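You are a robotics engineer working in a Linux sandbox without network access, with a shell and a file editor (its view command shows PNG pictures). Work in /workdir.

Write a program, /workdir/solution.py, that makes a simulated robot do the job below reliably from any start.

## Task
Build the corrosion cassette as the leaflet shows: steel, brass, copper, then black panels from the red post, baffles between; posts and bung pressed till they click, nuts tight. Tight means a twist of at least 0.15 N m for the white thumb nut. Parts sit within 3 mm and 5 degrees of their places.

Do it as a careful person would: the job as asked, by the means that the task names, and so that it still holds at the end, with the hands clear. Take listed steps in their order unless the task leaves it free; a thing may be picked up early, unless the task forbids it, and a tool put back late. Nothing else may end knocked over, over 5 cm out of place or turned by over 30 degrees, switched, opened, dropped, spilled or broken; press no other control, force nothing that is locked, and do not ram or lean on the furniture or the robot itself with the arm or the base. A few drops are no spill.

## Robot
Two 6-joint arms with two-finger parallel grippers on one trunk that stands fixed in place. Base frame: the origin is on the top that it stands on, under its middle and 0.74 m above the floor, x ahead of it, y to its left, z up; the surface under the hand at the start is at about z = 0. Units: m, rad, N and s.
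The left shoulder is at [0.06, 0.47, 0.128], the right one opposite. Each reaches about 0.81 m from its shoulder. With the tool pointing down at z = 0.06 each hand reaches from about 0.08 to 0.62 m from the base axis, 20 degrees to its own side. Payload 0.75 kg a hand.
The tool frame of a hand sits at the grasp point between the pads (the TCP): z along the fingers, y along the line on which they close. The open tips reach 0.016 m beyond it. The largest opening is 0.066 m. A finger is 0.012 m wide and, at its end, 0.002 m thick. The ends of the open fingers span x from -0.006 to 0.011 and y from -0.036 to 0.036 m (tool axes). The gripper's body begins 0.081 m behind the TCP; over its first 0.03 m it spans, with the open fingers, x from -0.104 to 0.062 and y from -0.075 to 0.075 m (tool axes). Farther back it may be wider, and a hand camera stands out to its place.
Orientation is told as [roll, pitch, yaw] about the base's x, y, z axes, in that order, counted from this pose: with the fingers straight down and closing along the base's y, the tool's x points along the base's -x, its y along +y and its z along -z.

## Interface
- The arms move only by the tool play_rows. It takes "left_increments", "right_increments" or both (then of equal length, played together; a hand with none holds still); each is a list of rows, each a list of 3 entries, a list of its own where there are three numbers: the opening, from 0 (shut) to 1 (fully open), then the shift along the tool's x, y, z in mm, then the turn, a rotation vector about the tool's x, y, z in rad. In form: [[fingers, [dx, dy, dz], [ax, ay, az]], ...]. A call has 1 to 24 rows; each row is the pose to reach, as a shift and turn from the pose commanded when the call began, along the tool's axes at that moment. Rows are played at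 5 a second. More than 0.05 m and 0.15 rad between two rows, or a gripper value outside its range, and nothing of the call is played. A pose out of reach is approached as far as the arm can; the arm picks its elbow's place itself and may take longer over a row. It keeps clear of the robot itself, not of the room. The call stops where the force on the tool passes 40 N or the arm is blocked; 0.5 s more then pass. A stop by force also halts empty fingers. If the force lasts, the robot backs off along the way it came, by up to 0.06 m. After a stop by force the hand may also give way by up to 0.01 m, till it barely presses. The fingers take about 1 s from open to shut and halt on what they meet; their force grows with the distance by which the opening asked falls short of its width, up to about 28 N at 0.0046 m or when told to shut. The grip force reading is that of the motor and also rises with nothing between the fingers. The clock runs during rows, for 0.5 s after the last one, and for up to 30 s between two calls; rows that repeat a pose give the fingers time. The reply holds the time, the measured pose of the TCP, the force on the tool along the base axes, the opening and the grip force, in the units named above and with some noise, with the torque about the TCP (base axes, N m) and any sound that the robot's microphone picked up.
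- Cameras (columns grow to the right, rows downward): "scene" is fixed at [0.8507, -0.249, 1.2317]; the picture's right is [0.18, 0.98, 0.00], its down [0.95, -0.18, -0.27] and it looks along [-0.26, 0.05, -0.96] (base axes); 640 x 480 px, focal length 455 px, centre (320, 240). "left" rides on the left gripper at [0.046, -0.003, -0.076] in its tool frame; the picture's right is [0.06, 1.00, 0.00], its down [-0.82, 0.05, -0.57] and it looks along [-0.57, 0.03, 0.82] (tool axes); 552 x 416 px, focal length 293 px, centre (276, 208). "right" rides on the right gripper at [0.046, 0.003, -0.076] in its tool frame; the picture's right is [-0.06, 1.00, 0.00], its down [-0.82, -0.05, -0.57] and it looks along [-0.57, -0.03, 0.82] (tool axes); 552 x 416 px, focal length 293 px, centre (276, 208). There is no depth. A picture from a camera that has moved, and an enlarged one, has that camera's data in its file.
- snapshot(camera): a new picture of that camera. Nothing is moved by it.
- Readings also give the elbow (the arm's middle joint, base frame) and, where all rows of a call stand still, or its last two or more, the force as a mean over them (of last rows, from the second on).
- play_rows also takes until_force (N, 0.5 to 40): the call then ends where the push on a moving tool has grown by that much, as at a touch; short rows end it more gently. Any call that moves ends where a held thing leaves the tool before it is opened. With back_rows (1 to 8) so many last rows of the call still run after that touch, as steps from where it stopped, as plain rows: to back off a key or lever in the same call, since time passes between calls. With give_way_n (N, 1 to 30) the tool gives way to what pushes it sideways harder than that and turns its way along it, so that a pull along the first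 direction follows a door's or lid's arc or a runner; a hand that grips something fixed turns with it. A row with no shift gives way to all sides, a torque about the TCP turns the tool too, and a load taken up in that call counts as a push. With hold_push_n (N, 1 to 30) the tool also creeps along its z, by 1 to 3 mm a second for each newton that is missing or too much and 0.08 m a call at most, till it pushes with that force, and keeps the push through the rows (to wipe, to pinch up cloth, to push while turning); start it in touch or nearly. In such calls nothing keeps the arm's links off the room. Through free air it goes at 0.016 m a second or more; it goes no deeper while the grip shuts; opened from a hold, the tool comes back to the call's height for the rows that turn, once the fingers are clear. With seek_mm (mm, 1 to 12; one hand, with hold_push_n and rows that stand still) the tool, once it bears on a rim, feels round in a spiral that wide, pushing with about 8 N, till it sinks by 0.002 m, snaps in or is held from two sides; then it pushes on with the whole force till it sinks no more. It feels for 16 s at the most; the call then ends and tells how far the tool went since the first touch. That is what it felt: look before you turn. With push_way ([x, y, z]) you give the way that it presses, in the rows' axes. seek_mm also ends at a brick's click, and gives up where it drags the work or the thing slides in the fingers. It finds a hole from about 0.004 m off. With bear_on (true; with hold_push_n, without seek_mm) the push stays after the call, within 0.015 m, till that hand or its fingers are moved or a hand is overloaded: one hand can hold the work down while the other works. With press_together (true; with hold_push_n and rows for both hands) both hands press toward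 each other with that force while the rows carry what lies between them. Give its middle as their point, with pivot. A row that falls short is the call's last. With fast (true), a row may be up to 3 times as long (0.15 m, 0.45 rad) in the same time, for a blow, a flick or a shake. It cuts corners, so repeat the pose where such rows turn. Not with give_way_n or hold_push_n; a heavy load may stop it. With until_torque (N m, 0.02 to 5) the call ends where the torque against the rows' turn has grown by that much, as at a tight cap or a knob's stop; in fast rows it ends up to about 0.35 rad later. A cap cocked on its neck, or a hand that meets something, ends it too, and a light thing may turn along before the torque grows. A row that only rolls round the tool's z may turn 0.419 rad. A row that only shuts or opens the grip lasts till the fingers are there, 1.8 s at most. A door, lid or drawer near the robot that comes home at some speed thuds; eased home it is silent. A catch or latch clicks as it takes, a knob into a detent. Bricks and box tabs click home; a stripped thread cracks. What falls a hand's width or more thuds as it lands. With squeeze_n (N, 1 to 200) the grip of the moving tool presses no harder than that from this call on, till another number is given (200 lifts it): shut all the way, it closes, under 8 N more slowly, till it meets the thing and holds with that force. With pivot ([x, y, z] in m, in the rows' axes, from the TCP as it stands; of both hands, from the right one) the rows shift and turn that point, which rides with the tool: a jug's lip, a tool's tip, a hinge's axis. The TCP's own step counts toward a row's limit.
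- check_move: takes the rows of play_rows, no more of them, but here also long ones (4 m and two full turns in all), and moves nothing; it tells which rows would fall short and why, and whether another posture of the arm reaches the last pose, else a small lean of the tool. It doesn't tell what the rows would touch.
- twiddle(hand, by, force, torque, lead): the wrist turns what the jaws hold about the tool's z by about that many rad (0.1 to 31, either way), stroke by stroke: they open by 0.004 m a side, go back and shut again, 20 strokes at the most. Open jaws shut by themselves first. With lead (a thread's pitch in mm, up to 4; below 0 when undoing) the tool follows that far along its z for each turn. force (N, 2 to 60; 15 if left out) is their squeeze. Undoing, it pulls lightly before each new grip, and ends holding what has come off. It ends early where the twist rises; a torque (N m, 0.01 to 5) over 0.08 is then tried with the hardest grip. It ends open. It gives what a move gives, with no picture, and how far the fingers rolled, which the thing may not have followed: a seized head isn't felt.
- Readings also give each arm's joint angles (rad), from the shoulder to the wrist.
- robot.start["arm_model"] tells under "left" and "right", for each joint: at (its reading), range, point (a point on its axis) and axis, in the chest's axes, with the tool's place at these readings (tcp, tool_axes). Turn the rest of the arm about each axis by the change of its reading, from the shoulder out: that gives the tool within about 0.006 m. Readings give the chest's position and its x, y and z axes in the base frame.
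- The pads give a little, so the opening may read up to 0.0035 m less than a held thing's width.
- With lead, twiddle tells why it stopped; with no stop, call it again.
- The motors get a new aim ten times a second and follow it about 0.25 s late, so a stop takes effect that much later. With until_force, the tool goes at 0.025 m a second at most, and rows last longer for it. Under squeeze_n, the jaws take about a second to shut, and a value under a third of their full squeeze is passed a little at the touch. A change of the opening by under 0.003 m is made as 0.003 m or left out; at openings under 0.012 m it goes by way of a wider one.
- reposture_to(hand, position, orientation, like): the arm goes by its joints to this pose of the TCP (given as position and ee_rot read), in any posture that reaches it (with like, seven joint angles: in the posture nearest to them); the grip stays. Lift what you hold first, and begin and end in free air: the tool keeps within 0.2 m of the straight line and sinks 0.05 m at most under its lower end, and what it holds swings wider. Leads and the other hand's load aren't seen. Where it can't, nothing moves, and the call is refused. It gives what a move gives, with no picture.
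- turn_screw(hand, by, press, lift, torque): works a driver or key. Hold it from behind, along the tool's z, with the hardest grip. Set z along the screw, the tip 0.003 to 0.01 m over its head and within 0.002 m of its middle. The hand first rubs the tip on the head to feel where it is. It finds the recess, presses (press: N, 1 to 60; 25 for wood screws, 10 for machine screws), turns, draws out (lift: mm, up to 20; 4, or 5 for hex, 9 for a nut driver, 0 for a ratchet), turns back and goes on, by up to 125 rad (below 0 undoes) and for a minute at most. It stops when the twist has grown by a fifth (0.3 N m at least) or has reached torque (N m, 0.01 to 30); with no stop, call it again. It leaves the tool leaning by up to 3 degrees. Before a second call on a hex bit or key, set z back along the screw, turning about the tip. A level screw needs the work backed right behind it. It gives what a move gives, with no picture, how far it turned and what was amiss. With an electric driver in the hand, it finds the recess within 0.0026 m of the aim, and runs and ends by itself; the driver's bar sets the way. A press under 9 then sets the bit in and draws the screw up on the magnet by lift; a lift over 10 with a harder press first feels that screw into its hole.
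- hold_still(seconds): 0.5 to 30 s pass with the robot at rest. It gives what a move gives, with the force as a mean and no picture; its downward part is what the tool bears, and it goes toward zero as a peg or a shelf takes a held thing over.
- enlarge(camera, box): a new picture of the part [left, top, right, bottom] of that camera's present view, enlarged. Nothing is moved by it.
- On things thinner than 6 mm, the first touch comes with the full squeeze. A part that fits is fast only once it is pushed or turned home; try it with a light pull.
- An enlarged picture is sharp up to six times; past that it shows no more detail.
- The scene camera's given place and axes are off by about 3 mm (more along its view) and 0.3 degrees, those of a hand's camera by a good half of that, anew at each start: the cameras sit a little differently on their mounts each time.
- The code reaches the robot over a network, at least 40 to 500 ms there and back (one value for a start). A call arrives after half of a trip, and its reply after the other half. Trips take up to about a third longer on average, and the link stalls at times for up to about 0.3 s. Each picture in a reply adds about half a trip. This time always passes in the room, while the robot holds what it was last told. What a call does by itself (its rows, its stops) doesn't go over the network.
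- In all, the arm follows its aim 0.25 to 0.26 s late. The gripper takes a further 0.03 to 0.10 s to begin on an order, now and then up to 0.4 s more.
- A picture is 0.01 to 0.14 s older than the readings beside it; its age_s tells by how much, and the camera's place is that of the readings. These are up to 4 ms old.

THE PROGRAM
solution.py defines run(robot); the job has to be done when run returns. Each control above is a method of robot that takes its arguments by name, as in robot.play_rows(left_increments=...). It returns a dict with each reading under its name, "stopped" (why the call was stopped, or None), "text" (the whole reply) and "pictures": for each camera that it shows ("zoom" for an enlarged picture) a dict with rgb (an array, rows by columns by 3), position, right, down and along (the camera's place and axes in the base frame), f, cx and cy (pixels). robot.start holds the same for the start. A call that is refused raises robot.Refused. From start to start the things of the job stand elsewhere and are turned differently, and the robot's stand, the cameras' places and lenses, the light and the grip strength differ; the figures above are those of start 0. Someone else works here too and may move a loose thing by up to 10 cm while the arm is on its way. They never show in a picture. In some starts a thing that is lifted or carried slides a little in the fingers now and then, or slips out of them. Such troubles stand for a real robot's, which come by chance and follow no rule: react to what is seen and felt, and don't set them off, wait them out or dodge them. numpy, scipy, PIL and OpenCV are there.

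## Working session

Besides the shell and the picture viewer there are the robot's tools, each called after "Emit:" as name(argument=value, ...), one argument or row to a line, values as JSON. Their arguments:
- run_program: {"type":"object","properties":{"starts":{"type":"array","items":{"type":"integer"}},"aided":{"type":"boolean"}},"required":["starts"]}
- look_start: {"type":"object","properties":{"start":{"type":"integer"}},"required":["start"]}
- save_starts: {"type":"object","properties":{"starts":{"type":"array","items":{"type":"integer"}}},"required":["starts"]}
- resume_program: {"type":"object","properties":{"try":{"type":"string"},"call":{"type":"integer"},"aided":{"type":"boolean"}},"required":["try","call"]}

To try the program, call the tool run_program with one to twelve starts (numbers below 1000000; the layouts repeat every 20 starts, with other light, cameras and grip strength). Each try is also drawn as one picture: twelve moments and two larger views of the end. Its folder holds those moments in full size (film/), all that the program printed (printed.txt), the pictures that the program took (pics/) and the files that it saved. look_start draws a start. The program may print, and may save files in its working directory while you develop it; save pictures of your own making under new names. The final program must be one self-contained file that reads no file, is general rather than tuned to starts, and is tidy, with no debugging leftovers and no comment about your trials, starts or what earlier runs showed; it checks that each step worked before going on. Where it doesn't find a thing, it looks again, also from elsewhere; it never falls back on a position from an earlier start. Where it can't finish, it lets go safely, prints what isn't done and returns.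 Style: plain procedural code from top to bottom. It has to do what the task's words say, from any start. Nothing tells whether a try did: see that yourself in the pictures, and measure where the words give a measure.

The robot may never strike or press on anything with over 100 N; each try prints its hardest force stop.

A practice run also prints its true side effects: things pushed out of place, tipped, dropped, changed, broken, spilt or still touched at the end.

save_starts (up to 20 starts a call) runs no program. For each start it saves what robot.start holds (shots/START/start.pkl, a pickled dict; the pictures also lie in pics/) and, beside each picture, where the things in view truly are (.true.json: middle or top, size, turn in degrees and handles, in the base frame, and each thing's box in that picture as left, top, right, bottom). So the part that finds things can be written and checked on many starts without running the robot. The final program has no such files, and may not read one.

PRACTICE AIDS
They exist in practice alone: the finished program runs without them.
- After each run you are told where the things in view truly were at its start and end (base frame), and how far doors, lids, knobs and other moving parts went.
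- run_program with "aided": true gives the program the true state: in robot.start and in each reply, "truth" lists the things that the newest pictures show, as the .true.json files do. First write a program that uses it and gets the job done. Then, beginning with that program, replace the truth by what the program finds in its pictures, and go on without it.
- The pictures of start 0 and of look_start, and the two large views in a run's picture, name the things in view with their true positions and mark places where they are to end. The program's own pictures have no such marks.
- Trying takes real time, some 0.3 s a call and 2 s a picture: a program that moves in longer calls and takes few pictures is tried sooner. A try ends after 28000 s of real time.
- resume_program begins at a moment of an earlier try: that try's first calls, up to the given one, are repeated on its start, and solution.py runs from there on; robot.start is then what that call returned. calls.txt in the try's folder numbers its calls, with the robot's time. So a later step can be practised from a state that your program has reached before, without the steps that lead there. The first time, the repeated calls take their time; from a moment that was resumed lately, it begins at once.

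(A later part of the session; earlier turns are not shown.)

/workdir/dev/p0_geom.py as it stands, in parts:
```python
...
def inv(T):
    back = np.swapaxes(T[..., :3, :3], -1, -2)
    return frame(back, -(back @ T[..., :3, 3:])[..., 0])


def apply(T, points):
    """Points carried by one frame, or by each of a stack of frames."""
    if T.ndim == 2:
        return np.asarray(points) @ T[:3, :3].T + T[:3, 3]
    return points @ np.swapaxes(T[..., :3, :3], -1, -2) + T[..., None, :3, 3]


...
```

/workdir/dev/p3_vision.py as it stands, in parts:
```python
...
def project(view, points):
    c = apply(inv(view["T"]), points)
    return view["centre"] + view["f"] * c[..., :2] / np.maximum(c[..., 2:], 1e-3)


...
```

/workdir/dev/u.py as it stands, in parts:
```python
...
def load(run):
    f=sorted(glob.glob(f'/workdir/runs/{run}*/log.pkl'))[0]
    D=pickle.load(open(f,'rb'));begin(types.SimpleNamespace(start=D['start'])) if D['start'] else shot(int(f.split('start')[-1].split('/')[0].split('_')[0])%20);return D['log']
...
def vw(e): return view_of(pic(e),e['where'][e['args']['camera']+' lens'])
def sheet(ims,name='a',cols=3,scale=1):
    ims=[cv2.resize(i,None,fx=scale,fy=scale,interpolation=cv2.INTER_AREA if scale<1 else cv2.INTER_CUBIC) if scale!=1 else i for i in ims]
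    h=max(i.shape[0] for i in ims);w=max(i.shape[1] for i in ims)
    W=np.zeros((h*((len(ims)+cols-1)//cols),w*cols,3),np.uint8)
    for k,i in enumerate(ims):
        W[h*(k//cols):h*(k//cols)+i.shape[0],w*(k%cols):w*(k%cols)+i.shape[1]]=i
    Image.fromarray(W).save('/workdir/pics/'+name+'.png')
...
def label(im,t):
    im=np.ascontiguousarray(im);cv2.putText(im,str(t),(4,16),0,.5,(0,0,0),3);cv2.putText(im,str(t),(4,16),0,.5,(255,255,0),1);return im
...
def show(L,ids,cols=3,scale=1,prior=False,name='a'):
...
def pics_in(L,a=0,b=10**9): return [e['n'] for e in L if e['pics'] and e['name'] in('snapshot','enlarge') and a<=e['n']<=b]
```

Emit:
run_program(
  starts=[100,102,105,109],
)

```text
start 100: the program ran to its end; ended at 3132 s after 2117 calls; force stops 1, the hardest at 40 N; side effects: none; picture: runs/021_start100/film.png
truly, at the start (base frame, m): cassette base middle [0.49, -0.013, 0.016], turned 85.0 degrees; slotted rail middle [0.582, 0.216, 0.017], turned 178.0 degrees; slotted rail middle [0.515, 0.274, 0.017], turned 180.0 degrees; steel panel middle [0.55, -0.279, 0.036], turned 90.0 degrees; steel panel middle [0.625, -0.321, 0.036], turned 90.0 degrees; white baffle middle [0.475, -0.363, 0.036], turned 90.0 degrees; brass panel middle [0.625, -0.237, 0.036], turned 90.0 degrees; brass panel middle [0.475, -0.321, 0.036], turned 90.0 degrees; white baffle middle [0.55, -0.363, 0.036], turned 90.0 degrees; copper panel middle [0.625, -0.363, 0.036], turned 90.0 degrees; copper panel middle [0.55, -0.237, 0.036], turned 90.0 degrees; white baffle middle [0.475, -0.279, 0.036], turned 90.0 degrees; anodised panel middle [0.625, -0.279, 0.036], turned 90.0 degrees; anodised panel middle [0.55, -0.321, 0.036], turned 90.0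 degrees; keeper bar middle [0.516, 0.32, 0.02], turned 180.0 degrees; purple lot tag middle [0.398, -0.27, 0.027], turned 90.0 degrees
truly, at the end (base frame, m): cassette base middle [0.487, -0.035, 0.016], turned 84.0 degrees; slotted rail middle [0.511, -0.038, 0.029], turned -96.0 degrees; steel panel middle [0.476, -0.134, 0.056], turned 84.0 degrees; steel panel middle [0.478, -0.114, 0.056], turned 84.0 degrees; white baffle middle [0.493, 0.024, 0.056], turned 84.0 degrees; brass panel middle [0.482, -0.075, 0.056], turned 84.0 degrees; brass panel middle [0.484, -0.055, 0.056], turned 84.0 degrees; white baffle middle [0.485, -0.037, 0.056], turned 84.0 degrees; copper panel middle [0.491, 0.004, 0.056], turned -96.0 degrees; copper panel middle [0.488, -0.015, 0.056], turned -96.0 degrees; white baffle middle [0.479, -0.096, 0.056], turned 84.0 degrees; anodised panel middle [0.496, 0.063, 0.056], turned -96.0 degrees; anodised panel middle [0.495, 0.044, 0.056], turned -96.0 degrees; keeper bar middle [0.488, -0.036, 0.093], turned 84.0 degrees; purple lot tag middle [0.547, 0.029, 0.039], turned 85.0 degrees; red post middle [0.472, -0.182, 0.059], turned -95.0 degrees
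163 trouble: the bung does not go into its place
306 trouble: the bung does not go into its place
444 trouble: the bung does not go into its place
587 trouble: the bung does not go into its place
1331 trouble: the nut 2 is not where it was
1676 trouble: the nut 2 is not on its stud
2003 trouble: the right hand has missed the tag
2027 trouble: the right hand has missed the tag
The cassette is built.

start 102: the program ran to its end; ended at 3294 s after 1567 calls; force stops 0; side effects: none; picture: runs/021_start102/film.png
truly, at the start (base frame, m): cassette base middle [0.457, -0.149, 0.016], turned 94.0 degrees; slotted rail middle [0.275, 0.32, 0.011], turned 15.0 degrees; slotted rail middle [0.465, 0.124, 0.017], turned 180.0 degrees; steel panel middle [0.5, -0.429, 0.036], turned 90.0 degrees; steel panel middle [0.575, -0.471, 0.036], turned 90.0 degrees; white baffle middle [0.425, -0.513, 0.036], turned 90.0 degrees; brass panel middle [0.575, -0.387, 0.036], turned 90.0 degrees; brass panel middle [0.425, -0.471, 0.036], turned 90.0 degrees; white baffle middle [0.5, -0.513, 0.036], turned 90.0 degrees; copper panel middle [0.575, -0.513, 0.036], turned 90.0 degrees; copper panel middle [0.5, -0.387, 0.036], turned 90.0 degrees; white baffle middle [0.425, -0.429, 0.036], turned 90.0 degrees; anodised panel middle [0.575, -0.429, 0.036], turned 90.0 degrees; anodised panel middle [0.5, -0.471, 0.036], turned 90.0 degrees; keeper bar middle [0.466, 0.17, 0.02], turned 180.0 degrees; purple lot tag middle [0.348, -0.42, 0.027], turned 90.0 degrees
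truly, at the end (base frame, m): cassette base middle [0.43, -0.161, 0.016], turned 84.0 degrees; slotted rail middle [0.455, -0.164, 0.029], turned -96.0 degrees; slotted rail middle [0.407, -0.159, 0.029], turned 85.0 degrees; steel panel middle [0.421, -0.261, 0.056], turned 84.0 degrees; steel panel middle [0.424, -0.241, 0.056], turned -96.0 degrees; white baffle middle [0.431, -0.161, 0.056], turned -96.0 degrees; brass panel middle [0.429, -0.181, 0.056], turned 84.0 degrees; brass panel middle [0.427, -0.201, 0.056], turned 84.0 degrees; white baffle middle [0.437, -0.102, 0.056], turned 84.0 degrees; copper panel middle [0.435, -0.121, 0.056], turned 84.0 degrees; copper panel middle [0.433, -0.141, 0.056], turned -96.0 degrees; white baffle middle [0.425, -0.221, 0.056], turned 84.0 degrees; anodised panel middle [0.44, -0.062, 0.056], turned -96.0 degrees; anodised panel middle [0.437, -0.082, 0.056], turned 84.0 degrees; keeper bar middle [0.43, -0.162, 0.093], turned 85.0 degrees; purple lot tag middle [0.49, -0.098, 0.039], turned 85.0 degrees
133 trouble: the bung does not go into its place
205 trouble: the bung does not go into its place
294 trouble: the bung does not go into its place
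893 trouble: the right hand has missed the panel 5
1111 trouble: the base is not where it should be
1128 trouble: the base is not where it should be
1145 trouble: the base is not where it should be
The cassette is built.

start 105: the program ran to its end; ended at 925 s after 776 calls; force stops 0; side effects: none; picture: runs/021_start105/film.png
truly, at the start (base frame, m): cassette base middle [0.474, 0.06, 0.016], turned 109.0 degrees; slotted rail middle [0.636, 0.12, 0.011], turned 84.0 degrees; slotted rail middle [0.515, 0.324, 0.017], turned 180.0 degrees; steel panel middle [0.55, -0.229, 0.036], turned 90.0 degrees; steel panel middle [0.625, -0.271, 0.036], turned 90.0 degrees; white baffle middle [0.475, -0.313, 0.036], turned 90.0 degrees; brass panel middle [0.625, -0.187, 0.036], turned 90.0 degrees; brass panel middle [0.475, -0.271, 0.036], turned 90.0 degrees; white baffle middle [0.55, -0.313, 0.036], turned 90.0 degrees; copper panel middle [0.625, -0.313, 0.036], turned 90.0 degrees; white baffle middle [0.475, -0.229, 0.036], turned 90.0 degrees; anodised panel middle [0.625, -0.229, 0.036], turned 90.0 degrees; anodised panel middle [0.55, -0.271, 0.036], turned 90.0 degrees; keeper bar middle [0.516, 0.37, 0.02], turned 180.0 degrees; purple lot tag middle [0.398, -0.22, 0.027], turned 90.0 degrees; red post middle [0.395, 0.422, 0.061], turned 90.0 degrees
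truly, at the end (base frame, m): cassette base middle [0.467, 0.051, 0.016], turned 103.0 degrees; slotted rail middle [0.636, 0.12, 0.011], turned 84.0 degrees; slotted rail middle [0.515, 0.324, 0.017], turned 180.0 degrees; steel panel middle [0.55, -0.229, 0.036], turned 90.0 degrees; steel panel middle [0.625, -0.271, 0.036], turned 90.0 degrees; white baffle middle [0.475, -0.313, 0.036], turned 90.0 degrees; brass panel middle [0.625, -0.187, 0.036], turned 90.0 degrees; brass panel middle [0.475, -0.271, 0.036], turned 90.0 degrees; white baffle middle [0.55, -0.313, 0.036], turned 90.0 degrees; copper panel middle [0.625, -0.313, 0.036], turned 90.0 degrees; white baffle middle [0.475, -0.229, 0.036], turned 90.0 degrees; anodised panel middle [0.625, -0.229, 0.036], turned 90.0 degrees; anodised panel middle [0.55, -0.271, 0.036], turned 90.0 degrees; keeper bar middle [0.516, 0.37, 0.02], turned 180.0 degrees; purple lot tag middle [0.398, -0.22, 0.027], turned 90.0 degrees; red post middle [0.395, 0.422, 0.061], turned 90.0 degrees
141 trouble: the bung does not go into its place
291 trouble: the bung does not go into its place
390 trouble: the bung does not go into its place
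480 trouble: the bung does not go into its place
586 trouble: the bung does not go into its place
678 trouble: the bung does not go into its place
758 trouble: the bung does not go into its place
Stopped, as the bung does not go into its place. Not done: orange bung, blue rail, blue rail, steel panel, steel panel, white panel, brass panel, brass panel, white panel, copper panel, copper panel, white panel, black panel, black panel, red post, green post, grey keeper, white nut, white nut, purple tag

start 109: the program ran to its end; ended at 968 s after 817 calls; force stops 0; side effects: none; picture: runs/021_start109/film.png
truly, at the start (base frame, m): cassette base middle [0.483, -0.016, 0.016], turned 90.0 degrees; slotted rail middle [0.515, 0.232, 0.017], turned 180.0 degrees; slotted rail middle [0.515, 0.274, 0.017], turned 180.0 degrees; steel panel middle [0.55, -0.279, 0.036], turned 90.0 degrees; steel panel middle [0.625, -0.321, 0.036], turned 90.0 degrees; white baffle middle [0.475, -0.363, 0.036], turned 90.0 degrees; brass panel middle [0.625, -0.237, 0.036], turned 90.0 degrees; brass panel middle [0.475, -0.321, 0.036], turned 90.0 degrees; white baffle middle [0.55, -0.363, 0.036], turned 90.0 degrees; copper panel middle [0.625, -0.363, 0.036], turned 90.0 degrees; copper panel middle [0.55, -0.237, 0.036], turned 90.0 degrees; white baffle middle [0.475, -0.279, 0.036], turned 90.0 degrees; anodised panel middle [0.625, -0.279, 0.036], turned 90.0 degrees; anodised panel middle [0.55, -0.321, 0.036], turned 90.0 degrees; keeper bar middle [0.516, 0.32, 0.02], turned 180.0 degrees; purple lot tag middle [0.398, -0.27, 0.027], turned 90.0 degrees
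truly, at the end (base frame, m): cassette base middle [0.469, -0.019, 0.016], turned 85.0 degrees; slotted rail middle [0.515, 0.232, 0.017], turned 180.0 degrees; slotted rail middle [0.515, 0.274, 0.017], turned 180.0 degrees; steel panel middle [0.55, -0.279, 0.036], turned 90.0 degrees; steel panel middle [0.625, -0.321, 0.036], turned 90.0 degrees; white baffle middle [0.475, -0.363, 0.036], turned 90.0 degrees; brass panel middle [0.625, -0.237, 0.036], turned 90.0 degrees; brass panel middle [0.475, -0.321, 0.036], turned 90.0 degrees; white baffle middle [0.55, -0.363, 0.036], turned 90.0 degrees; copper panel middle [0.625, -0.363, 0.036], turned 90.0 degrees; copper panel middle [0.55, -0.237, 0.036], turned 90.0 degrees; white baffle middle [0.475, -0.279, 0.036], turned 90.0 degrees; anodised panel middle [0.625, -0.279, 0.036], turned 90.0 degrees; anodised panel middle [0.55, -0.321, 0.036], turned 90.0 degrees; keeper bar middle [0.516, 0.32, 0.02], turned 180.0 degrees; purple lot tag middle [0.398, -0.27, 0.027], turned 90.0 degrees
177 trouble: the bung does not go into its place
251 trouble: the bung does not go into its place
348 trouble: the bung does not go into its place
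425 trouble: the bung does not go into its place
546 trouble: the bung does not go into its place
640 trouble: the bung does not go into its place
799 trouble: the bung does not go into its place
Stopped, as the bung does not go into its place. Not done: orange bung, blue rail, blue rail, steel panel, steel panel, white panel, brass panel, brass panel, white panel, copper panel, copper panel, white panel, black panel, black panel, red post, green post, grey keeper, white nut, white nut, purple tag
```

```bash
cd /workdir; ls runs/021_start109 | head -30; head -120 runs/021_start109/log.txt | cut -c1-170 | tail -85
```

```text
b0_189.pkl
b0_263.pkl
b0_360.pkl
b0_437.pkl
b0_45.pkl
b0_558.pkl
b0_652.pkl
calls.txt
film
film.png
log.pkl
log.txt
m_177.pkl
m_251.pkl
m_348.pkl
m_425.pkl
m_546.pkl
m_640.pkl
pics
printed.txt
solution.py
[26]   fit left board True 0.8 350 [-3.4, 1.1, 0.2] [0.5, -0.3, -0.1]
[26]   fit left keeper True 0.98 220 [-0.2, -0.5, -0.1] [0.1, -0.0, 0.1]
[26]   fit left rail 1 True 0.84 350 [0.3, -0.1, 0.4] [0.4, 0.1, 0.1]
[26]   fit left rail 2 True 0.84 350 [0.0, -0.2, 0.3] [-0.1, 0.0, 0.0]
[29]   fit left base True 0.92 350 [2.8, -2.9, -0.6] [-0.2, -0.4, 0.0]
[33]   fit right base True 0.95 350 [0.7, 0.1, -0.3] [-0.4, 0.1, -0.2]
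[33]   fit right rack True 0.83 103 [-0.2, 1.6, 1.1] [0.2, 0.1, 0.1]
[33]   fit right keeper True 0.96 129 [-0.1, 0.0, 0.1] [0.0, -0.2, 0.1]
[33]   fit right rail 1 True 0.86 244 [0.0, 0.1, -0.4] [0.8, 0.2, -0.1]
[33]   fit right rail 2 True 0.88 228 [0.1, 0.1, -0.3] [1.2, -0.0, -0.0]
[35]   fit right base True 0.93 350 [0.3, 3.0, 4.9] [-0.5, -0.7, -0.0]
[35]   fit right rack True 0.92 350 [-2.3, 0.6, 1.8] [-0.4, 0.1, -0.1]
[35]   fit right keeper True 0.91 110 [0.2, 0.0, 0.1] [0.1, -0.2, 0.0]
[35]   fit right rail 1 True 0.85 214 [0.1, 0.1, -0.3] [0.6, -0.2, 0.0]
[35]   fit right rail 2 True 0.82 187 [-0.1, 0.1, -0.1] [0.7, -0.2, 0.0]
[37]   fit right base True 0.99 140 [-0.9, 0.9, -2.6] [0.1, 0.3, -0.3]
[37]   fit right rack True 0.94 350 [0.3, 0.2, 0.3] [0.3, 0.2, -0.0]
[39]   fit right base True 0.92 350 [0.5, -2.5, -0.2] [-0.4, -0.0, -0.5]
[39]   fit right rack True 1.0 32 [0.0, 0.1, -0.1] [0.0, -0.0, -0.1]
[39]   fit right keeper True 0.96 170 [-0.2, 0.2, -0.3] [-0.1, -0.1, 0.0]
[39]   fit right rail 1 True 0.91 276 [-0.1, -0.1, -0.2] [0.7, -0.1, 0.0]
[39]   fit right rail 2 True 0.86 220 [0.2, 0.1, -0.2] [0.9, 0.0, -0.0]
[41]   fit right base True 0.95 225 [-0.3, 1.1, 0.7] [0.2, -0.3, -0.1]
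[41]   fit right rack True 0.94 350 [-1.0, 0.0, 1.2] [-0.1, 0.3, -0.1]
[44]   fit right base True 0.95 350 [1.5, -1.8, -0.4] [-0.3, 0.0, 0.1]
[44]   fit right rack True 0.91 244 [-0.1, 1.0, 1.0] [-0.0, 0.1, -0.2]
[44]   fit right keeper True 0.99 79 [-0.1, 0.1, -0.3] [-0.1, 0.0, 0.0]
[44]   fit right rail 1 True 0.85 172 [0.1, 0.1, -0.1] [0.5, 0.2, -0.0]
[44]   fit right rail 2 True 0.89 142 [0.2, 0.0, -0.3] [0.6, 0.1, 0.0]
[45] STEP 0 orange bung t 109.0 real 116
[45] > close_in left bung  0.02
[47]   fit left board True 0.93 121 [0.0, -2.6, 0.4] [-4.8, -0.5, 0.3]
[47]   fit left bung True 0.87 152 [1.7, 0.2, 1.0] [-4.2, 0.0, 0.1]
[47] > rule_out_lookalikes bung 
[47] < rule_out_lookalikes None [431.0, 441.0, 9.0] [0.99, 0.12, 0.01] 97
[53] < close_in True tilt 29 bend 1.27 w 16.7 [0.2, -0.1, 0.1]
[55]   fit left bung True 0.88 127 [-0.8, 3.1, 1.7] [0.2, -0.0, -0.3]
[55] > insert bung 
[59]   fit right base True 0.97 299 [1.0, -1.4, 1.3] [-0.0, -0.4, -0.3]
[59]   fit right bung True 0.97 98 [0.8, 0.6, -3.0] [1.5, -0.3, 0.2]
[60]   fit left base True 0.93 350 [-1.1, -1.1, 0.5] [-0.1, -0.4, 0.1]
[60]   fit left bung True 0.92 77 [-0.3, 0.8, 1.7] [0.4, 0.9, -0.5]
[64]   fit right base True 1.0 234 [-0.3, 0.2, 0.6] [0.1, 0.0, -0.1]
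[64]   fit right bung True 0.99 103 [-0.2, -0.2, -0.6] [-0.4, 0.1, -0.1]
[65]   fit left base True 0.93 350 [-1.2, -0.1, -0.8] [0.0, 0.1, -0.0]
[65]   fit left bung True 0.92 80 [-0.2, -0.4, 0.6] [-0.1, -0.2, 0.1]
[65] > lower bung  
[71]   fit right base True 0.99 221 [-0.1, 0.2, 0.7] [0.1, 0.0, -0.1]
[71]   fit right bung True 0.98 90 [-0.2, 0.7, -0.9] [3.2, 0.4, -0.3]
[72]   fit left base True 0.94 350 [-0.8, -0.3, -0.1] [0.0, -0.0, -0.1]
[72]   fit left bung True 0.89 62 [-0.1, -0.4, 1.1] [-0.2, -0.2, 0.2]
[73] < lower False [-0.2, -0.7, 13.8] 2.8 tilt 63 bend 0.67
[76]   fit right base True 0.98 233 [-0.2, 0.1, 0.7] [0.1, 0.1, 0.0]
[76]   fit right bung True 0.98 107 [0.3, 0.3, -0.5] [-0.2, -0.0, 0.0]
[77]   fit left base True 0.95 350 [-0.3, -0.1, -0.3] [0.0, -0.1, -0.1]
[77]   fit left bung True 0.96 78 [0.2, -3.1, -0.6] [0.2, 0.4, -0.2]
[77] > lower bung  
[79]   fit right base True 1.0 230 [-0.3, 0.1, 0.6] [0.1, 0.1, 0.0]
[79]   fit right bung True 0.98 97 [0.3, 0.7, -0.8] [1.4, -0.2, 0.2]
[80]   fit left base True 0.94 350 [0.2, 0.2, -0.0] [0.1, -0.0, -0.0]
[80]   fit left bung True 0.89 64 [0.1, 1.1, 0.7] [0.0, 0.5, -0.3]
[81] < lower False [0.2, -0.1, 16.7] 0.7 tilt 66 bend 0.73
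[83]   fit right base True 1.0 243 [0.0, 0.1, 0.6] [0.1, 0.0, 0.0]
[83]   fit right bung True 0.99 105 [0.4, 0.3, -0.3] [-0.2, -0.1, 0.0]
[84]   fit left base True 0.96 350 [0.0, -0.2, -0.0] [-0.0, -0.0, -0.0]
[84]   fit left bung True 0.9 78 [0.3, -2.1, 0.1] [0.2, -0.1, 0.0]
[84] > lower bung  
[92]   fit right base True 1.0 232 [-0.1, 0.7, 0.6] [0.1, 0.0, -0.1]
[92]   fit right bung True 0.98 94 [0.1, 0.4, -0.7] [1.4, -0.4, 0.3]
[93]   fit left base True 0.92 350 [0.4, 0.3, -0.1] [0.0, -0.0, -0.0]
[93]   fit left bung True 0.98 64 [0.0, -2.8, 0.6] [0.1, 0.4, -0.4]
[94] < lower False [0.2, -1.0, 17.4] 0.5 tilt 67 bend 0.75
[94] < insert None [0.2, -1.0, 17.4] 0.5
[94] > set_down bung 
[96]   fit left bung True 0.85 89 [1.8, -0.4, -0.1] [0.6, -0.5, 0.8]
[101]   fit left base True 0.97 118 [-0.7, 0.7, -0.4] [-0.1, 0.3, 0.5]
[101]   fit left bung True 0.89 114 [-0.2, 1.2, 2.2] [2.9, -0.6, 0.0]
[101] > close_in right bung  0.02
[105]   fit right base True 0.91 350 [-0.6, -0.6, -0.0] [0.2, 0.2, 0.4]
[105]   fit right board True 0.9 93 [0.4, -1.6, -1.7] [-0.3, 0.8, -0.6]
[105]   fit right bung True 1.0 120 [-0.2, 1.8, -2.5] [1.8, -0.0, 0.0]
[105] > rule_out_lookalikes bung 
[105] < rule_out_lookalikes None [454.0, 64.0, 26.0] [-0.87, -0.48, 0.02] -61
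[110] < close_in True tilt 44 bend 1.02 w 16.7 [0.1, 0.8, -0.2]
[112]   fit right bung True 1.0 84 [0.0, 0.7, 0.6] [0.7, -0.1, 0.0]
```

View /workdir/runs/021_start100/film.png

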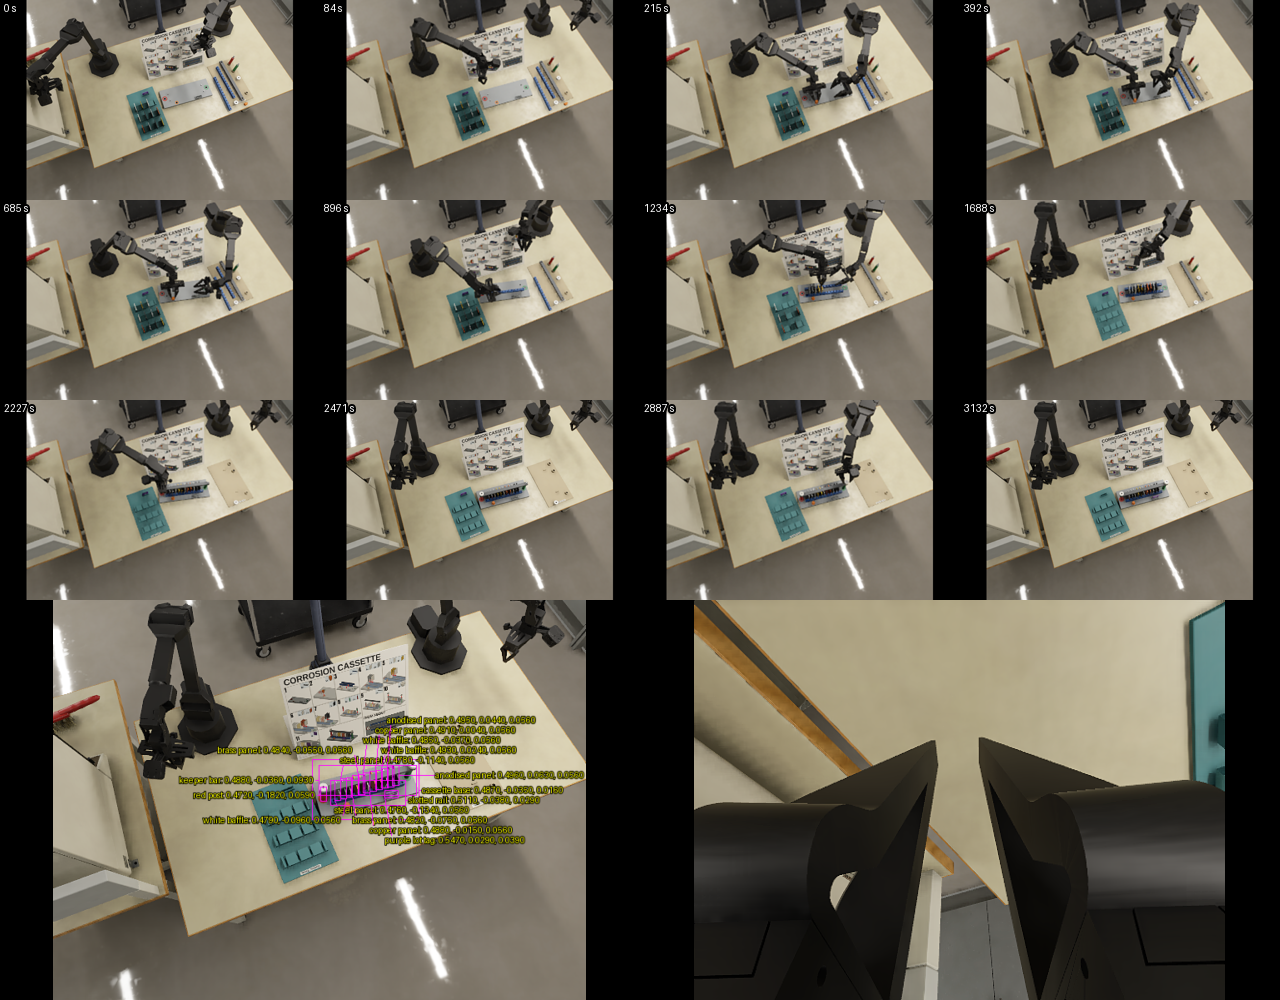

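```bash
cd /workdir; for s in 100 102 105 109; do tail -1 runs/021_start$s/log.txt; done; grep STEP runs/021_start102/log.txt | cut -c1-70; cd dev; python3 - <<'E'
exec(open('u.py').read())
L=load('021_start109')
show(L,[63,64,70,71,78,79],3,.8)
for k in range(64,80):
    e=L[k]
    if e['name']=='play_rows': print(k,len(list(e['args'].values())[0]),e['r']['left_position'],e['r']['left_wrist_force'],e['r']['left_width'],e['r'].get('heard'))
E
```

```text
[2114] time 4555.41
[1564] time 4786.83
[773] time 1199.67
[814] time 1265.82
[47] STEP 0 orange bung t 131.4 real 135
[145] STEP 0 orange bung t 305.0 real 366
[217] STEP 0 orange bung t 420.0 real 529
[306] STEP 0 orange bung t 556.5 real 726
[376] STEP 1 blue rail t 665.2 real 859
[417] STEP 2 blue rail t 770.6 real 982
[456] STEP 3 steel panel t 849.3 real 1074
[485] STEP 4 steel panel t 907.7 real 1145
[515] STEP 5 white panel t 971.1 real 1224
[549] STEP 6 brass panel t 1037.2 real 1305
[581] STEP 7 brass panel t 1099.3 real 1392
[610] STEP 8 white panel t 1155.9 real 1476
[647] STEP 9 copper panel t 1233.8 real 1580
[675] STEP 10 copper panel t 1287.5 real 1662
[705] STEP 11 white panel t 1352.2 real 1758
[774] STEP 12 black panel t 1495.7 real 1947
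[905] STEP 12 black panel t 1765.6 real 2368
[925] STEP 13 black panel t 1807.2 real 2444
[964] STEP 14 red post t 1897.7 real 2575
[1011] STEP 15 green post t 2014.7 real 2727
[1043] STEP 16 grey keeper t 2077.2 real 2804
[1081] STEP 17 white nut t 2168.4 real 2922
[1123] STEP 17 white nut t 2260.6 real 3042
[1140] STEP 17 white nut t 2297.7 real 3094
[1157] STEP 17 white nut t 2333.6 real 3146
[1302] STEP 18 white nut t 2700.6 real 3842
[1533] STEP 19 purple tag t 3226.0 real 4712
65 2 [0.5172, -0.0962, 0.0411] [-3.1, 4.0, 3.5] 0.0167 None
66 2 [0.5171, -0.0963, 0.0406] [-13.7, 13.3, 4.3] 0.0167 None
67 2 [0.5178, -0.0964, 0.0407] [2.7, -1.9, 2.6] 0.0167 None
68 2 [0.517, -0.0962, 0.0392] [4.3, -4.9, 1.2] 0.0167 None
69 5 [0.5176, -0.0963, 0.0363] [-8.6, 9.2, 6.5] 0.0167 None
72 3 [0.5173, -0.0969, 0.0423] [7.4, -8.4, -8.3] 0.0167 None
73 2 [0.5158, -0.0965, 0.0389] [16.4, -15.2, -9.2] 0.0167 None
74 2 [0.5163, -0.0957, 0.0392] [16.5, -14.5, -9.6] 0.0167 None
77 6 [0.5161, -0.0957, 0.0358] [-5.9, 7.3, 9.8] 0.0167 None
```

View /workdir/pics/a.png

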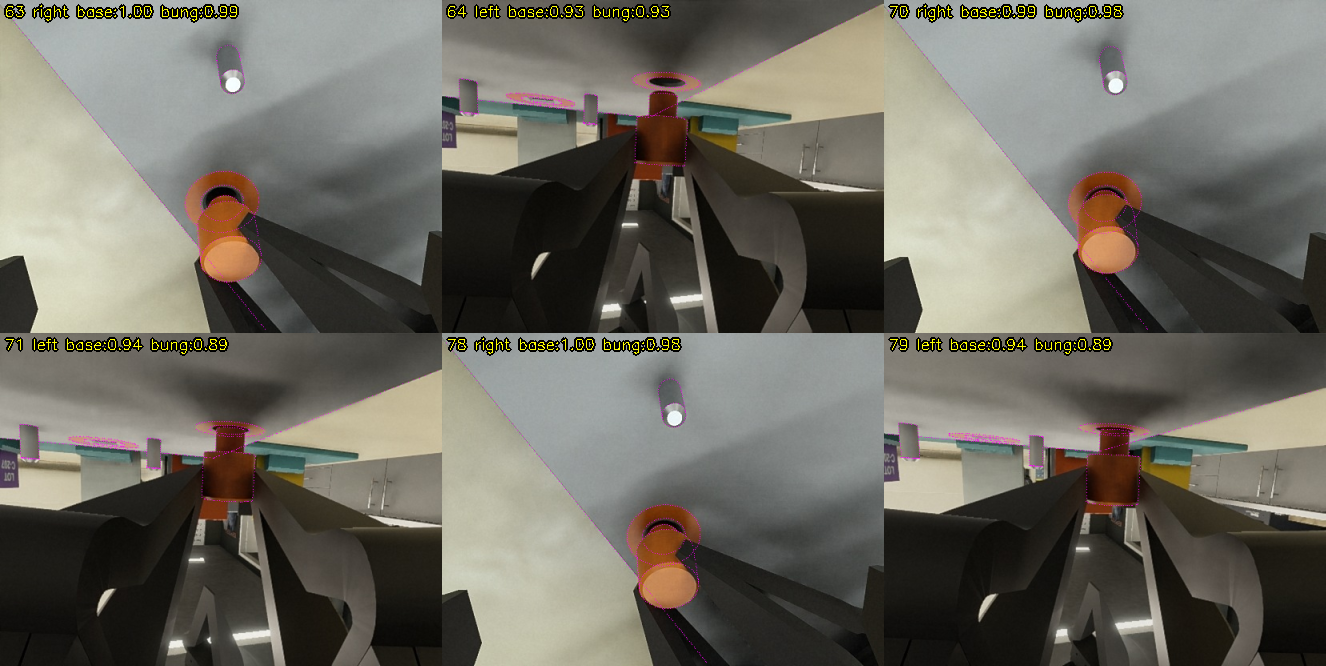

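```bash
cd /workdir; for s in 100 102 109; do echo == $s; awk '/STEP 1 /{exit} {print}' runs/021_start$s/log.txt | grep -v ' fit \|> lower\|lookal' | cut -c1-110 | tail -n +2 | tail -32; done
```

```text
== 100
[464] > close_in right bung  0.02
[471] < close_in True tilt 59 bend 1.46 w 16.6 [-0.1, -0.5, 0.4]
[473] > insert bung 
[494] < lower False [-1.3, -0.3, 16.8] 0.3 tilt 32 bend 1.29
[509] < lower False [0.1, 1.5, 4.0] 4.0 tilt 32 bend 1.30
[509] < insert None [0.1, 1.5, 4.0] 4.0
[509] > insert bung 
[532] < lower False [-2.9, 0.3, 8.9] 0.5 tilt 35 bend 1.17
[543] < lower False [-2.1, 0.6, 14.3] 0.4 tilt 35 bend 1.17
[556] < lower False [-2.9, 0.2, 5.3] 0.6 tilt 34 bend 1.18
[566] < lower False [0.5, 0.0, 16.1] 1.7 tilt 35 bend 1.16
[578] < lower False [3.0, -0.0, 18.1] 0.2 tilt 37 bend 1.17
[587] < lower False [-2.7, 0.1, 6.2] 1.7 tilt 37 bend 1.20
[587] TROUBLE the bung does not go into its place
[587] > take_stock_again
[600] STEP 0 orange bung t 723.3 real 957
[600] > insert bung 
[616] < lower False [-2.2, 1.7, 5.9] 0.8 tilt 37 bend 1.49
[634] < lower True [0.1, -0.7, 2.7] 1.5 tilt 40 bend 1.51
[634] > bear_down right  range(8, 33, 4)
[642] < bear_down None 0
[646] < insert None [-1.2, 0.4, 1.9] 5.9
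[646] > push_home bung range(12, 37, 4)
[656] > bear_down right  range(12, 37, 4)
[661] STOP stopped in row 5 (right hand): the force on the tool passed its limit at 40 N (the readings are fro
[662] < bear_down None 0
[666] < push_home None [0.3, 0.3, 0.3] 7.3
[666] > push_home bung range(12, 37, 4)
[675] > bear_down right  range(12, 37, 4)
[677] SOUND ['heard: snap']
[678] < bear_down None 1
[682] < push_home None [1.4, 0.6, -5.8] 7.8
== 102
[154] < insert None [-1.0, -3.9, 12.0] 2.2
[154] > insert bung 
[165] < lower False [-1.3, 0.0, 14.3] 0.2 tilt 66 bend 1.83
[173] < lower False [0.2, -0.0, 13.0] 2.3 tilt 66 bend 1.85
[182] < lower False [0.5, -0.2, 13.5] 0.9 tilt 64 bend 1.85
[189] < lower False [1.2, 0.7, 11.6] 0.0 tilt 64 bend 1.85
[197] < lower False [0.0, 0.2, 14.0] 2.0 tilt 64 bend 1.87
[205] < lower False [1.4, 0.4, 4.9] 0.3 tilt 62 bend 1.87
[205] TROUBLE the bung does not go into its place
[205] > take_stock_again
[217] STEP 0 orange bung t 420.0 real 529
[217] > insert bung 
[234] < lower False [1.8, 0.8, 5.3] 0.8 tilt 63 bend 1.95
[251] < lower False [-0.8, -0.8, 18.2] 4.6 tilt 66 bend 1.97
[261] < lower False [0.4, -0.0, 12.8] 0.4 tilt 63 bend 1.95
[268] < lower False [1.7, 0.5, 5.5] 0.7 tilt 63 bend 1.95
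[285] < lower False [-4.2, -0.4, 19.7] 3.5 tilt 64 bend 1.98
[294] < lower False [0.9, -0.9, 15.4] 1.1 tilt 63 bend 1.98
[294] TROUBLE the bung does not go into its place
[294] > take_stock_again
[306] STEP 0 orange bung t 556.5 real 726
[306] > insert bung 
[321] < lower False [-1.5, -1.4, 14.2] 0.3 tilt 62 bend 1.83
[330] < lower False [-2.0, -1.5, 13.9] 0.7 tilt 62 bend 1.84
[339] < lower False [-0.3, -0.4, 14.1] 1.7 tilt 61 bend 1.85
[347] < lower False [1.3, -1.8, 4.8] 1.2 tilt 59 bend 1.85
[359] < lower False [-2.2, -0.5, 16.1] 0.7 tilt 60 bend 1.86
[368] < lower True [-1.2, -3.2, 3.3] 0.1 tilt 59 bend 1.88
[368] > bear_down right  range(8, 33, 4)
[371] SOUND ['heard: snap']
[372] < bear_down None 1
[376] < insert None [-0.4, -0.9, 0.2] 5.2
== 109
[565] > close_in right bung  0.02
[573] < close_in True tilt 45 bend 1.29 w 16.7 [-0.3, -1.7, -0.1]
[575] > insert bung 
[591] < lower False [0.2, 0.1, 16.0] 0.0 tilt 46 bend 1.30
[602] < lower False [-0.1, 0.5, 14.7] 0.2 tilt 46 bend 1.31
[610] < lower False [-0.4, 0.9, 15.4] 1.5 tilt 46 bend 1.31
[623] < lower False [0.9, -0.3, 15.3] 0.9 tilt 45 bend 1.29
[631] < lower False [1.2, -2.0, 18.1] 1.0 tilt 47 bend 1.29
[640] < lower False [1.4, -1.1, 14.9] 0.7 tilt 48 bend 1.31
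[640] TROUBLE the bung does not go into its place
[640] > take_stock_again
[652] STEP 0 orange bung t 777.4 real 1031
[652] > insert bung 
[669] < lower False [-1.1, 2.4, 6.2] 1.4 tilt 48 bend 1.33
[684] < lower False [-0.1, -0.1, 14.2] 2.7 tilt 50 bend 1.34
[694] < lower False [0.3, 0.2, 14.9] 1.4 tilt 53 bend 1.38
[705] < lower False [-0.0, 0.1, 14.8] 0.3 tilt 52 bend 1.38
[713] < lower False [0.2, -0.8, 14.2] 4.0 tilt 52 bend 1.37
[713] < insert None [0.2, -0.8, 14.2] 4.0
[713] > set_down bung 
[723] > close_in right bung  0.02
[729] < close_in True tilt 45 bend 1.30 w 16.7 [0.5, 0.5, -0.2]
[731] > insert bung 
[747] < lower False [-0.4, 0.6, 14.6] 0.3 tilt 45 bend 1.32
[758] < lower False [1.2, -0.4, 15.5] 0.5 tilt 45 bend 1.31
[766] < lower False [-0.7, 0.2, 15.9] 1.1 tilt 47 bend 1.34
[779] < lower False [-0.0, 0.5, 15.1] 0.5 tilt 46 bend 1.34
[789] < lower False [0.2, -0.8, 14.6] 3.0 tilt 46 bend 1.33
[799] < lower False [0.6, -0.6, 14.7] 0.3 tilt 50 bend 1.36
[799] TROUBLE the bung does not go into its place
[799] > set_down bung 
[814] time 1265.82
```

```bash
cd /workdir/dev; python3 - <<'E'
exec(open('u.py').read())
L=load('021_start100')
ids=pics_in(L,612,690);print(ids)
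ims=[]
for k in ids:
    e=L[k]
    f=[f for f in e['fits'] if f['name']=='bung']
    if not f: continue
    v=vw(e);v['T']=np.eye(4);c=project(v,apply(f[-1]['rel'],[[0,0,.005]]))[0].astype(int);r=int(v['f']*0.022/f[-1]['rel'][2,3])
    im=cv2.copyMakeBorder(v['rgb'],r,r,r,r,0)[c[1]:c[1]+2*r,c[0]:c[0]+2*r]
    ims.append(label(cv2.resize(im,(260,260),interpolation=cv2.INTER_CUBIC),f"{k} {e['args']['camera']} z{(inv(e['where']['base'])@e['where']['bung'])[2,3]*1e3-18:.1f}"))
sheet(ims[:15],'a',5)
for k in range(616,680):
    e=L[k]
    if e['name']=='play_rows' and 'right_increments' in e['args']: print(k,len(e['args']['right_increments']),np.round((inv(e['where']['base'])@e['where']['right'])[:3,3]*1e3,1),np.round((inv(e['where']['base'])@e['where']['bung'])[:3,3]*1e3-[-80,-48,18],1),e['r']['right_wrist_force'],e['r']['right_width'],e['r'].get('heard'))
E
```

```text
[613, 614, 622, 623, 632, 633, 644, 645, 650, 665, 668, 681, 684]
616 2 [-87.8 -34.3  42.5] [-1.9  3.1  6. ] [3.2, 0.8, -11.9] 0.0166 None
617 2 [-87.5 -34.6  43.3] [-1.7  2.7  6.9] [2.0, 3.1, -14.0] 0.0166 None
618 2 [-87.1 -35.3  45. ] [-1.3  1.8  8.6] [2.2, 4.4, -13.1] 0.0166 None
619 2 [-86.8 -35.5  45.5] [-1.   1.7  9.1] [1.7, 1.1, -13.3] 0.0166 None
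620 2 [-86.7 -36.7  46.7] [-0.7  0.5 10.3] [4.6, 6.5, -14.1] 0.0166 None
621 2 [-86.3 -36.3  47.5] [-0.5  0.9 11.2] [4.3, 2.1, -14.1] 0.0166 None
624 2 [-85.9 -37.2  46.2] [-0.  -0.2  9.8] [12.7, 13.6, -10.7] 0.0166 None
625 2 [-85.1 -38.5  56.6] [ 1.1 -1.6 20.5] [3.9, 6.4, -5.8] 0.0166 None
626 2 [-84.4 -38.3  53.3] [ 1.7 -1.5 17.1] [-4.2, -5.1, 2.4] 0.0166 None
627 2 [-85.4 -38.1  50.8] [ 0.6 -1.  14.5] [-5.9, -5.5, 2.3] 0.0166 None
628 2 [-85.5 -38.3  49.7] [ 0.5 -1.4 13.5] [-0.7, -1.0, 3.1] 0.0166 None
629 2 [-84.9 -37.2  49.2] [ 1.1 -0.1 12.9] [-1.6, 0.2, 3.6] 0.0166 None
630 6 [-84.4 -37.1  38.8] [ 1.6 -0.   2.6] [-0.2, 1.3, 4.8] 0.0166 None
631 3 [-85.7 -38.1  37.9] [ 0.3 -1.   1.6] [-2.7, -5.0, 3.8] 0.0166 None
634 5 [-86.5 -36.7  38.2] [-0.3 -0.4  1.1] [-0.1, -0.6, 8.9] 0.0166 None
635 5 [-86.4 -36.8  36.8] [-0.3 -0.5 -0.2] [2.8, 2.4, 14.0] 0.0166 None
636 5 [-86.6 -36.6  36.3] [-0.4 -0.3 -0.7] [5.4, 5.7, 15.8] 0.0166 None
637 5 [-86.5 -36.4  35.9] [-0.4  0.  -1.2] [-0.8, -1.7, 18.3] 0.0166 None
638 5 [-86.7 -36.1  35.1] [-0.6  0.3 -2. ] [4.3, 4.0, 23.8] 0.0166 None
639 5 [-86.9 -35.9  34.4] [-0.8  0.6 -2.8] [1.8, -0.9, 27.1] 0.0166 None
640 5 [-87.  -35.7  33.9] [-0.8  0.7 -3.3] [4.4, 3.8, 32.5] 0.0166 None
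641 4 [-86.7 -37.   35.6] [-0.6 -0.6 -1.5] [-5.2, -7.4, -6.8] 0.0166 None
642 3 [-84.2 -37.5  37.5] [ 2.1 -1.2  0.4] [-0.2, 0.6, -3.8] 0.0237 None
643 6 [-97.3 -14.1  75.6] [ 2.1 -1.2  0.4] [8.3, 9.6, -4.7] 0.0237 None
648 24 [-94.9 -32.9  89.5] [-0.9  0.4  1.9] [-9.0, -9.1, -0.3] 0.0326 None
649 10 [-90.6 -29.5  93.3] [-0.9  0.4  1.9] [-10.8, -9.3, -0.2] 0.0326 None
651 5 [-83.7 -46.2  57.1] [-0.7  0.3  2. ] [-6.8, -6.6, 1.0] 0.0 None
652 2 [-82.8 -44.9  57.1] [-0.7  0.3  2. ] [3.2, 2.6, -2.0] 0.0 None
653 2 [-82.3 -42.7  56.7] [-0.7  0.3  2. ] [-1.6, -2.6, 2.0] 0.0 None
654 3 [-82.4 -42.6  56.6] [-0.7  0.3  2. ] [-2.5, -2.2, 1.2] 0.0 None
655 4 [-81.3 -43.2  54.6] [-0.7  0.3  2. ] [3.1, 3.9, 10.6] 0.0 None
656 5 [-81.3 -42.1  53.8] [-0.7  0.3  2. ] [1.3, 0.8, 16.0] 0.0 None
657 5 [-81.4 -42.   53.6] [-0.7  0.3  2. ] [-4.8, -5.9, 19.8] 0.0 None
658 5 [-81.1 -41.7  53.3] [-0.7  0.3  2. ] [4.5, 3.8, 27.1] 0.0 None
659 5 [-81.3 -41.5  53. ] [-0.7  0.3  2. ] [-3.4, -4.8, 26.5] 0.0 None
660 5 [-81.3 -42.   53.9] [-0.7  0.3  2. ] [1.6, 2.0, 1.5] 0.0001 None
661 4 [-81.5 -41.7  53.8] [-0.7  0.3  2. ] [4.0, 4.4, -4.9] 0.0 None
662 3 [-81.4 -41.8  54.2] [-0.7  0.3  2. ] [4.4, 4.2, -5.5] 0.0 None
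663 6 [-88.8 -26.3  92.5] [-0.7  0.3  2. ] [9.9, 9.0, -3.1] 0.0 None
664 3 [-88.1 -24.8  92.9] [-0.7  0.3  2. ] [8.7, 8.9, -1.6] 0.033 None
666 24 [-87.3 -21.7  84.7] [ 0.6 -0.2  0.3] [-9.7, -11.3, -0.8] 0.033 None
667 7 [-88.5 -21.5  84. ] [ 0.6 -0.2  0.3] [-6.8, -6.7, 0.4] 0.033 None
669 5 [-82.4 -36.5  50.6] [0.6 0.2 1.1] [-5.0, -1.7, 7.5] 0.0 None
670 2 [-82.3 -36.7  51.2] [0.6 0.2 1.1] [5.9, 6.2, -4.2] 0.0 None
671 2 [-83.2 -38.2  52. ] [0.6 0.2 1.1] [12.8, 12.6, -2.9] 0.0 None
672 2 [-83.1 -38.2  53. ] [0.6 0.2 1.1] [7.0, 7.1, -4.3] 0.0 None
673 3 [-83.1 -38.2  53.4] [0.6 0.2 1.1] [8.0, 8.3, -4.8] 0.0 None
674 4 [-82.6 -37.3  50.6] [0.6 0.2 1.1] [-4.7, -3.3, 9.6] 0.0 None
675 5 [-82.8 -36.6  49.6] [0.6 0.2 1.1] [-3.4, -2.1, 20.9] 0.0 None
676 5 [-83.1 -36.   49.1] [0.6 0.2 1.1] [-1.0, 0.4, 25.6] 0.0 snap
677 3 [-82.1 -36.3  53.5] [0.6 0.2 1.1] [5.6, 6.0, -3.6] 0.0 None
678 3 [-82.  -36.3  53.9] [0.6 0.2 1.1] [5.4, 4.5, -4.2] 0.0 None
679 6 [-88.4 -19.7  94.2] [0.6 0.2 1.1] [8.3, 6.6, -4.2] 0.0 None
```

View /workdir/pics/a.png

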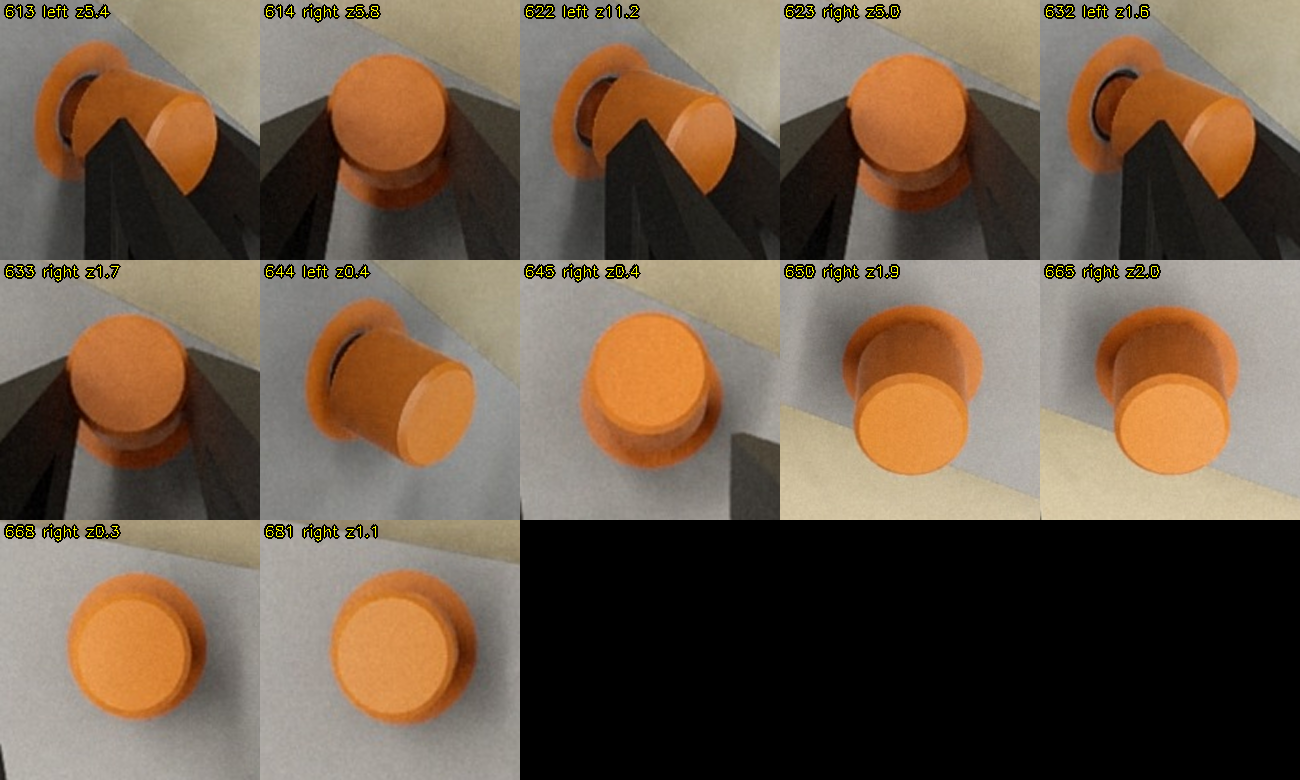

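```bash
cd /workdir; awk '/STEP 17/{p=1} p{print}' runs/021_start100/log.txt | grep -v ' fit .* \(base\|keeper\|board\|rack\|panel.*\) True\|> lower' | cut -c1-130 | awk 'NR<=45'
```

```text
[1329] STEP 17 white nut t 1883.2 real 2500
[1329] > close_in left nut 2  0.03
[1331]   fit left nut 2 False 0.22 274 [-10.1, 5.8, -5.3] [18.8, -1.7, 0.0]
[1331] > rule_out_lookalikes nut 2 
[1331] < rule_out_lookalikes None [518.0, 373.0, 5.0] [0.04, -0.06, 1.0] -42
[1331]   fit left nut 2 False 0.02 308 [-0.6, 0.3, -0.4] [0.0, -0.0, 0.0]
[1331] TROUBLE the nut 2 is not where it was
[1331] > take_stock_again
[1343]   fit scene tag True 0.96 51 [-0.3, 0.2, 0.1] [0.0, -0.3, 0.2]
[1343]   fit scene nut 1 True 0.98 113 [-0.1, 0.1, 0.3] [-0.3, -0.3, -0.0]
[1343]   fit scene nut 2 False 0.0 110 [-0.0, 0.0, 0.0] [0.0, 0.0, 0.0]
[1343] > find_loose nut 2 
[1344]   fit scene nut 2 True 0.9 189 [-0.6, 0.8, 0.4] [2.7, 1.7, 0.0]
[1344] < find_loose True [590.0, 371.0, 6.0] [0.02, -0.04, 1.0]
[1344] STEP 17 white nut t 1904.7 real 2530
[1344] > close_in left nut 2  0.03
[1346]   fit left nut 2 True 0.89 309 [-1.3, 0.2, 2.5] [0.3, 2.8, 0.0]
[1346] > rule_out_lookalikes nut 2 
[1346] < rule_out_lookalikes None [591.0, 370.0, 8.0] [-0.01, -0.02, 1.0] 143
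[1350] < close_in True tilt 15 bend 1.23 w 26.0 [-0.8, 0.3, 0.8]
[1352]   fit left nut 2 True 0.72 276 [-0.0, -0.3, -0.7] [-0.0, 0.8, -0.0]
[1352] > set_down nut 2 
[1355]   fit left nut 2 True 0.78 277 [0.8, -1.7, -0.4] [-0.3, 0.1, 0.1]
[1360]   fit left nut 2 True 0.9 289 [-0.3, -1.5, 5.0] [-0.7, 1.4, 0.0]
[1360] > close_in right nut 2  0.03
[1365]   fit right nut 2 True 0.79 308 [0.1, -0.1, 2.1] [1.1, -1.5, 0.1]
[1365] > rule_out_lookalikes nut 2 
[1365] < rule_out_lookalikes None [350.0, -1.0, 1.0] [-0.0, 0.0, 1.0] 60
[1369] < close_in True tilt 15 bend 0.98 w 26.3 [-0.7, -0.9, -1.0]
[1371]   fit right nut 2 True 0.67 270 [0.9, 1.5, -1.3] [1.7, -0.6, 0.1]
[1371] > insert nut 2 
[1376]   fit left nut 2 True 0.79 207 [0.4, 1.3, -0.4] [-1.0, -0.0, -0.1]
[1377]   fit right nut 2 True 0.8 258 [-0.5, -0.5, 0.7] [0.4, -0.2, 0.0]
[1380]   fit left nut 2 True 0.8 200 [0.4, 0.4, -0.2] [-0.0, -0.0, 0.0]
[1381]   fit right nut 2 True 0.81 261 [0.3, 0.2, 0.2] [0.1, -0.1, -0.0]
[1388]   fit left nut 2 True 0.77 204 [0.7, 0.1, -0.3] [0.7, -1.1, -0.1]
[1389]   fit right nut 2 True 0.8 259 [-0.1, -0.1, 0.3] [-0.1, -0.1, -0.0]
[1389] < lower True [-0.7, 0.3, 1.4] 1.5 tilt 14 bend 1.17
[1392]   fit left nut 2 True 0.73 280 [-0.8, -2.6, 1.3] [-0.4, -0.5, -0.0]
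[1393]   fit right nut 2 True 0.7 303 [0.5, 0.1, 0.1] [-0.0, 0.4, 0.0]
[1393] < insert None [-1.4, -0.5, 2.4] 1.4
[1393] > screw_down nut 2 
[1393] stroke right 0 710 530
[1397]   fit right nut 2 True 0.82 274 [1.7, -0.6, 1.7] [-0.3, 1.4, 0.0]
[1404]   sweep 710 530 0.05 10.6
```

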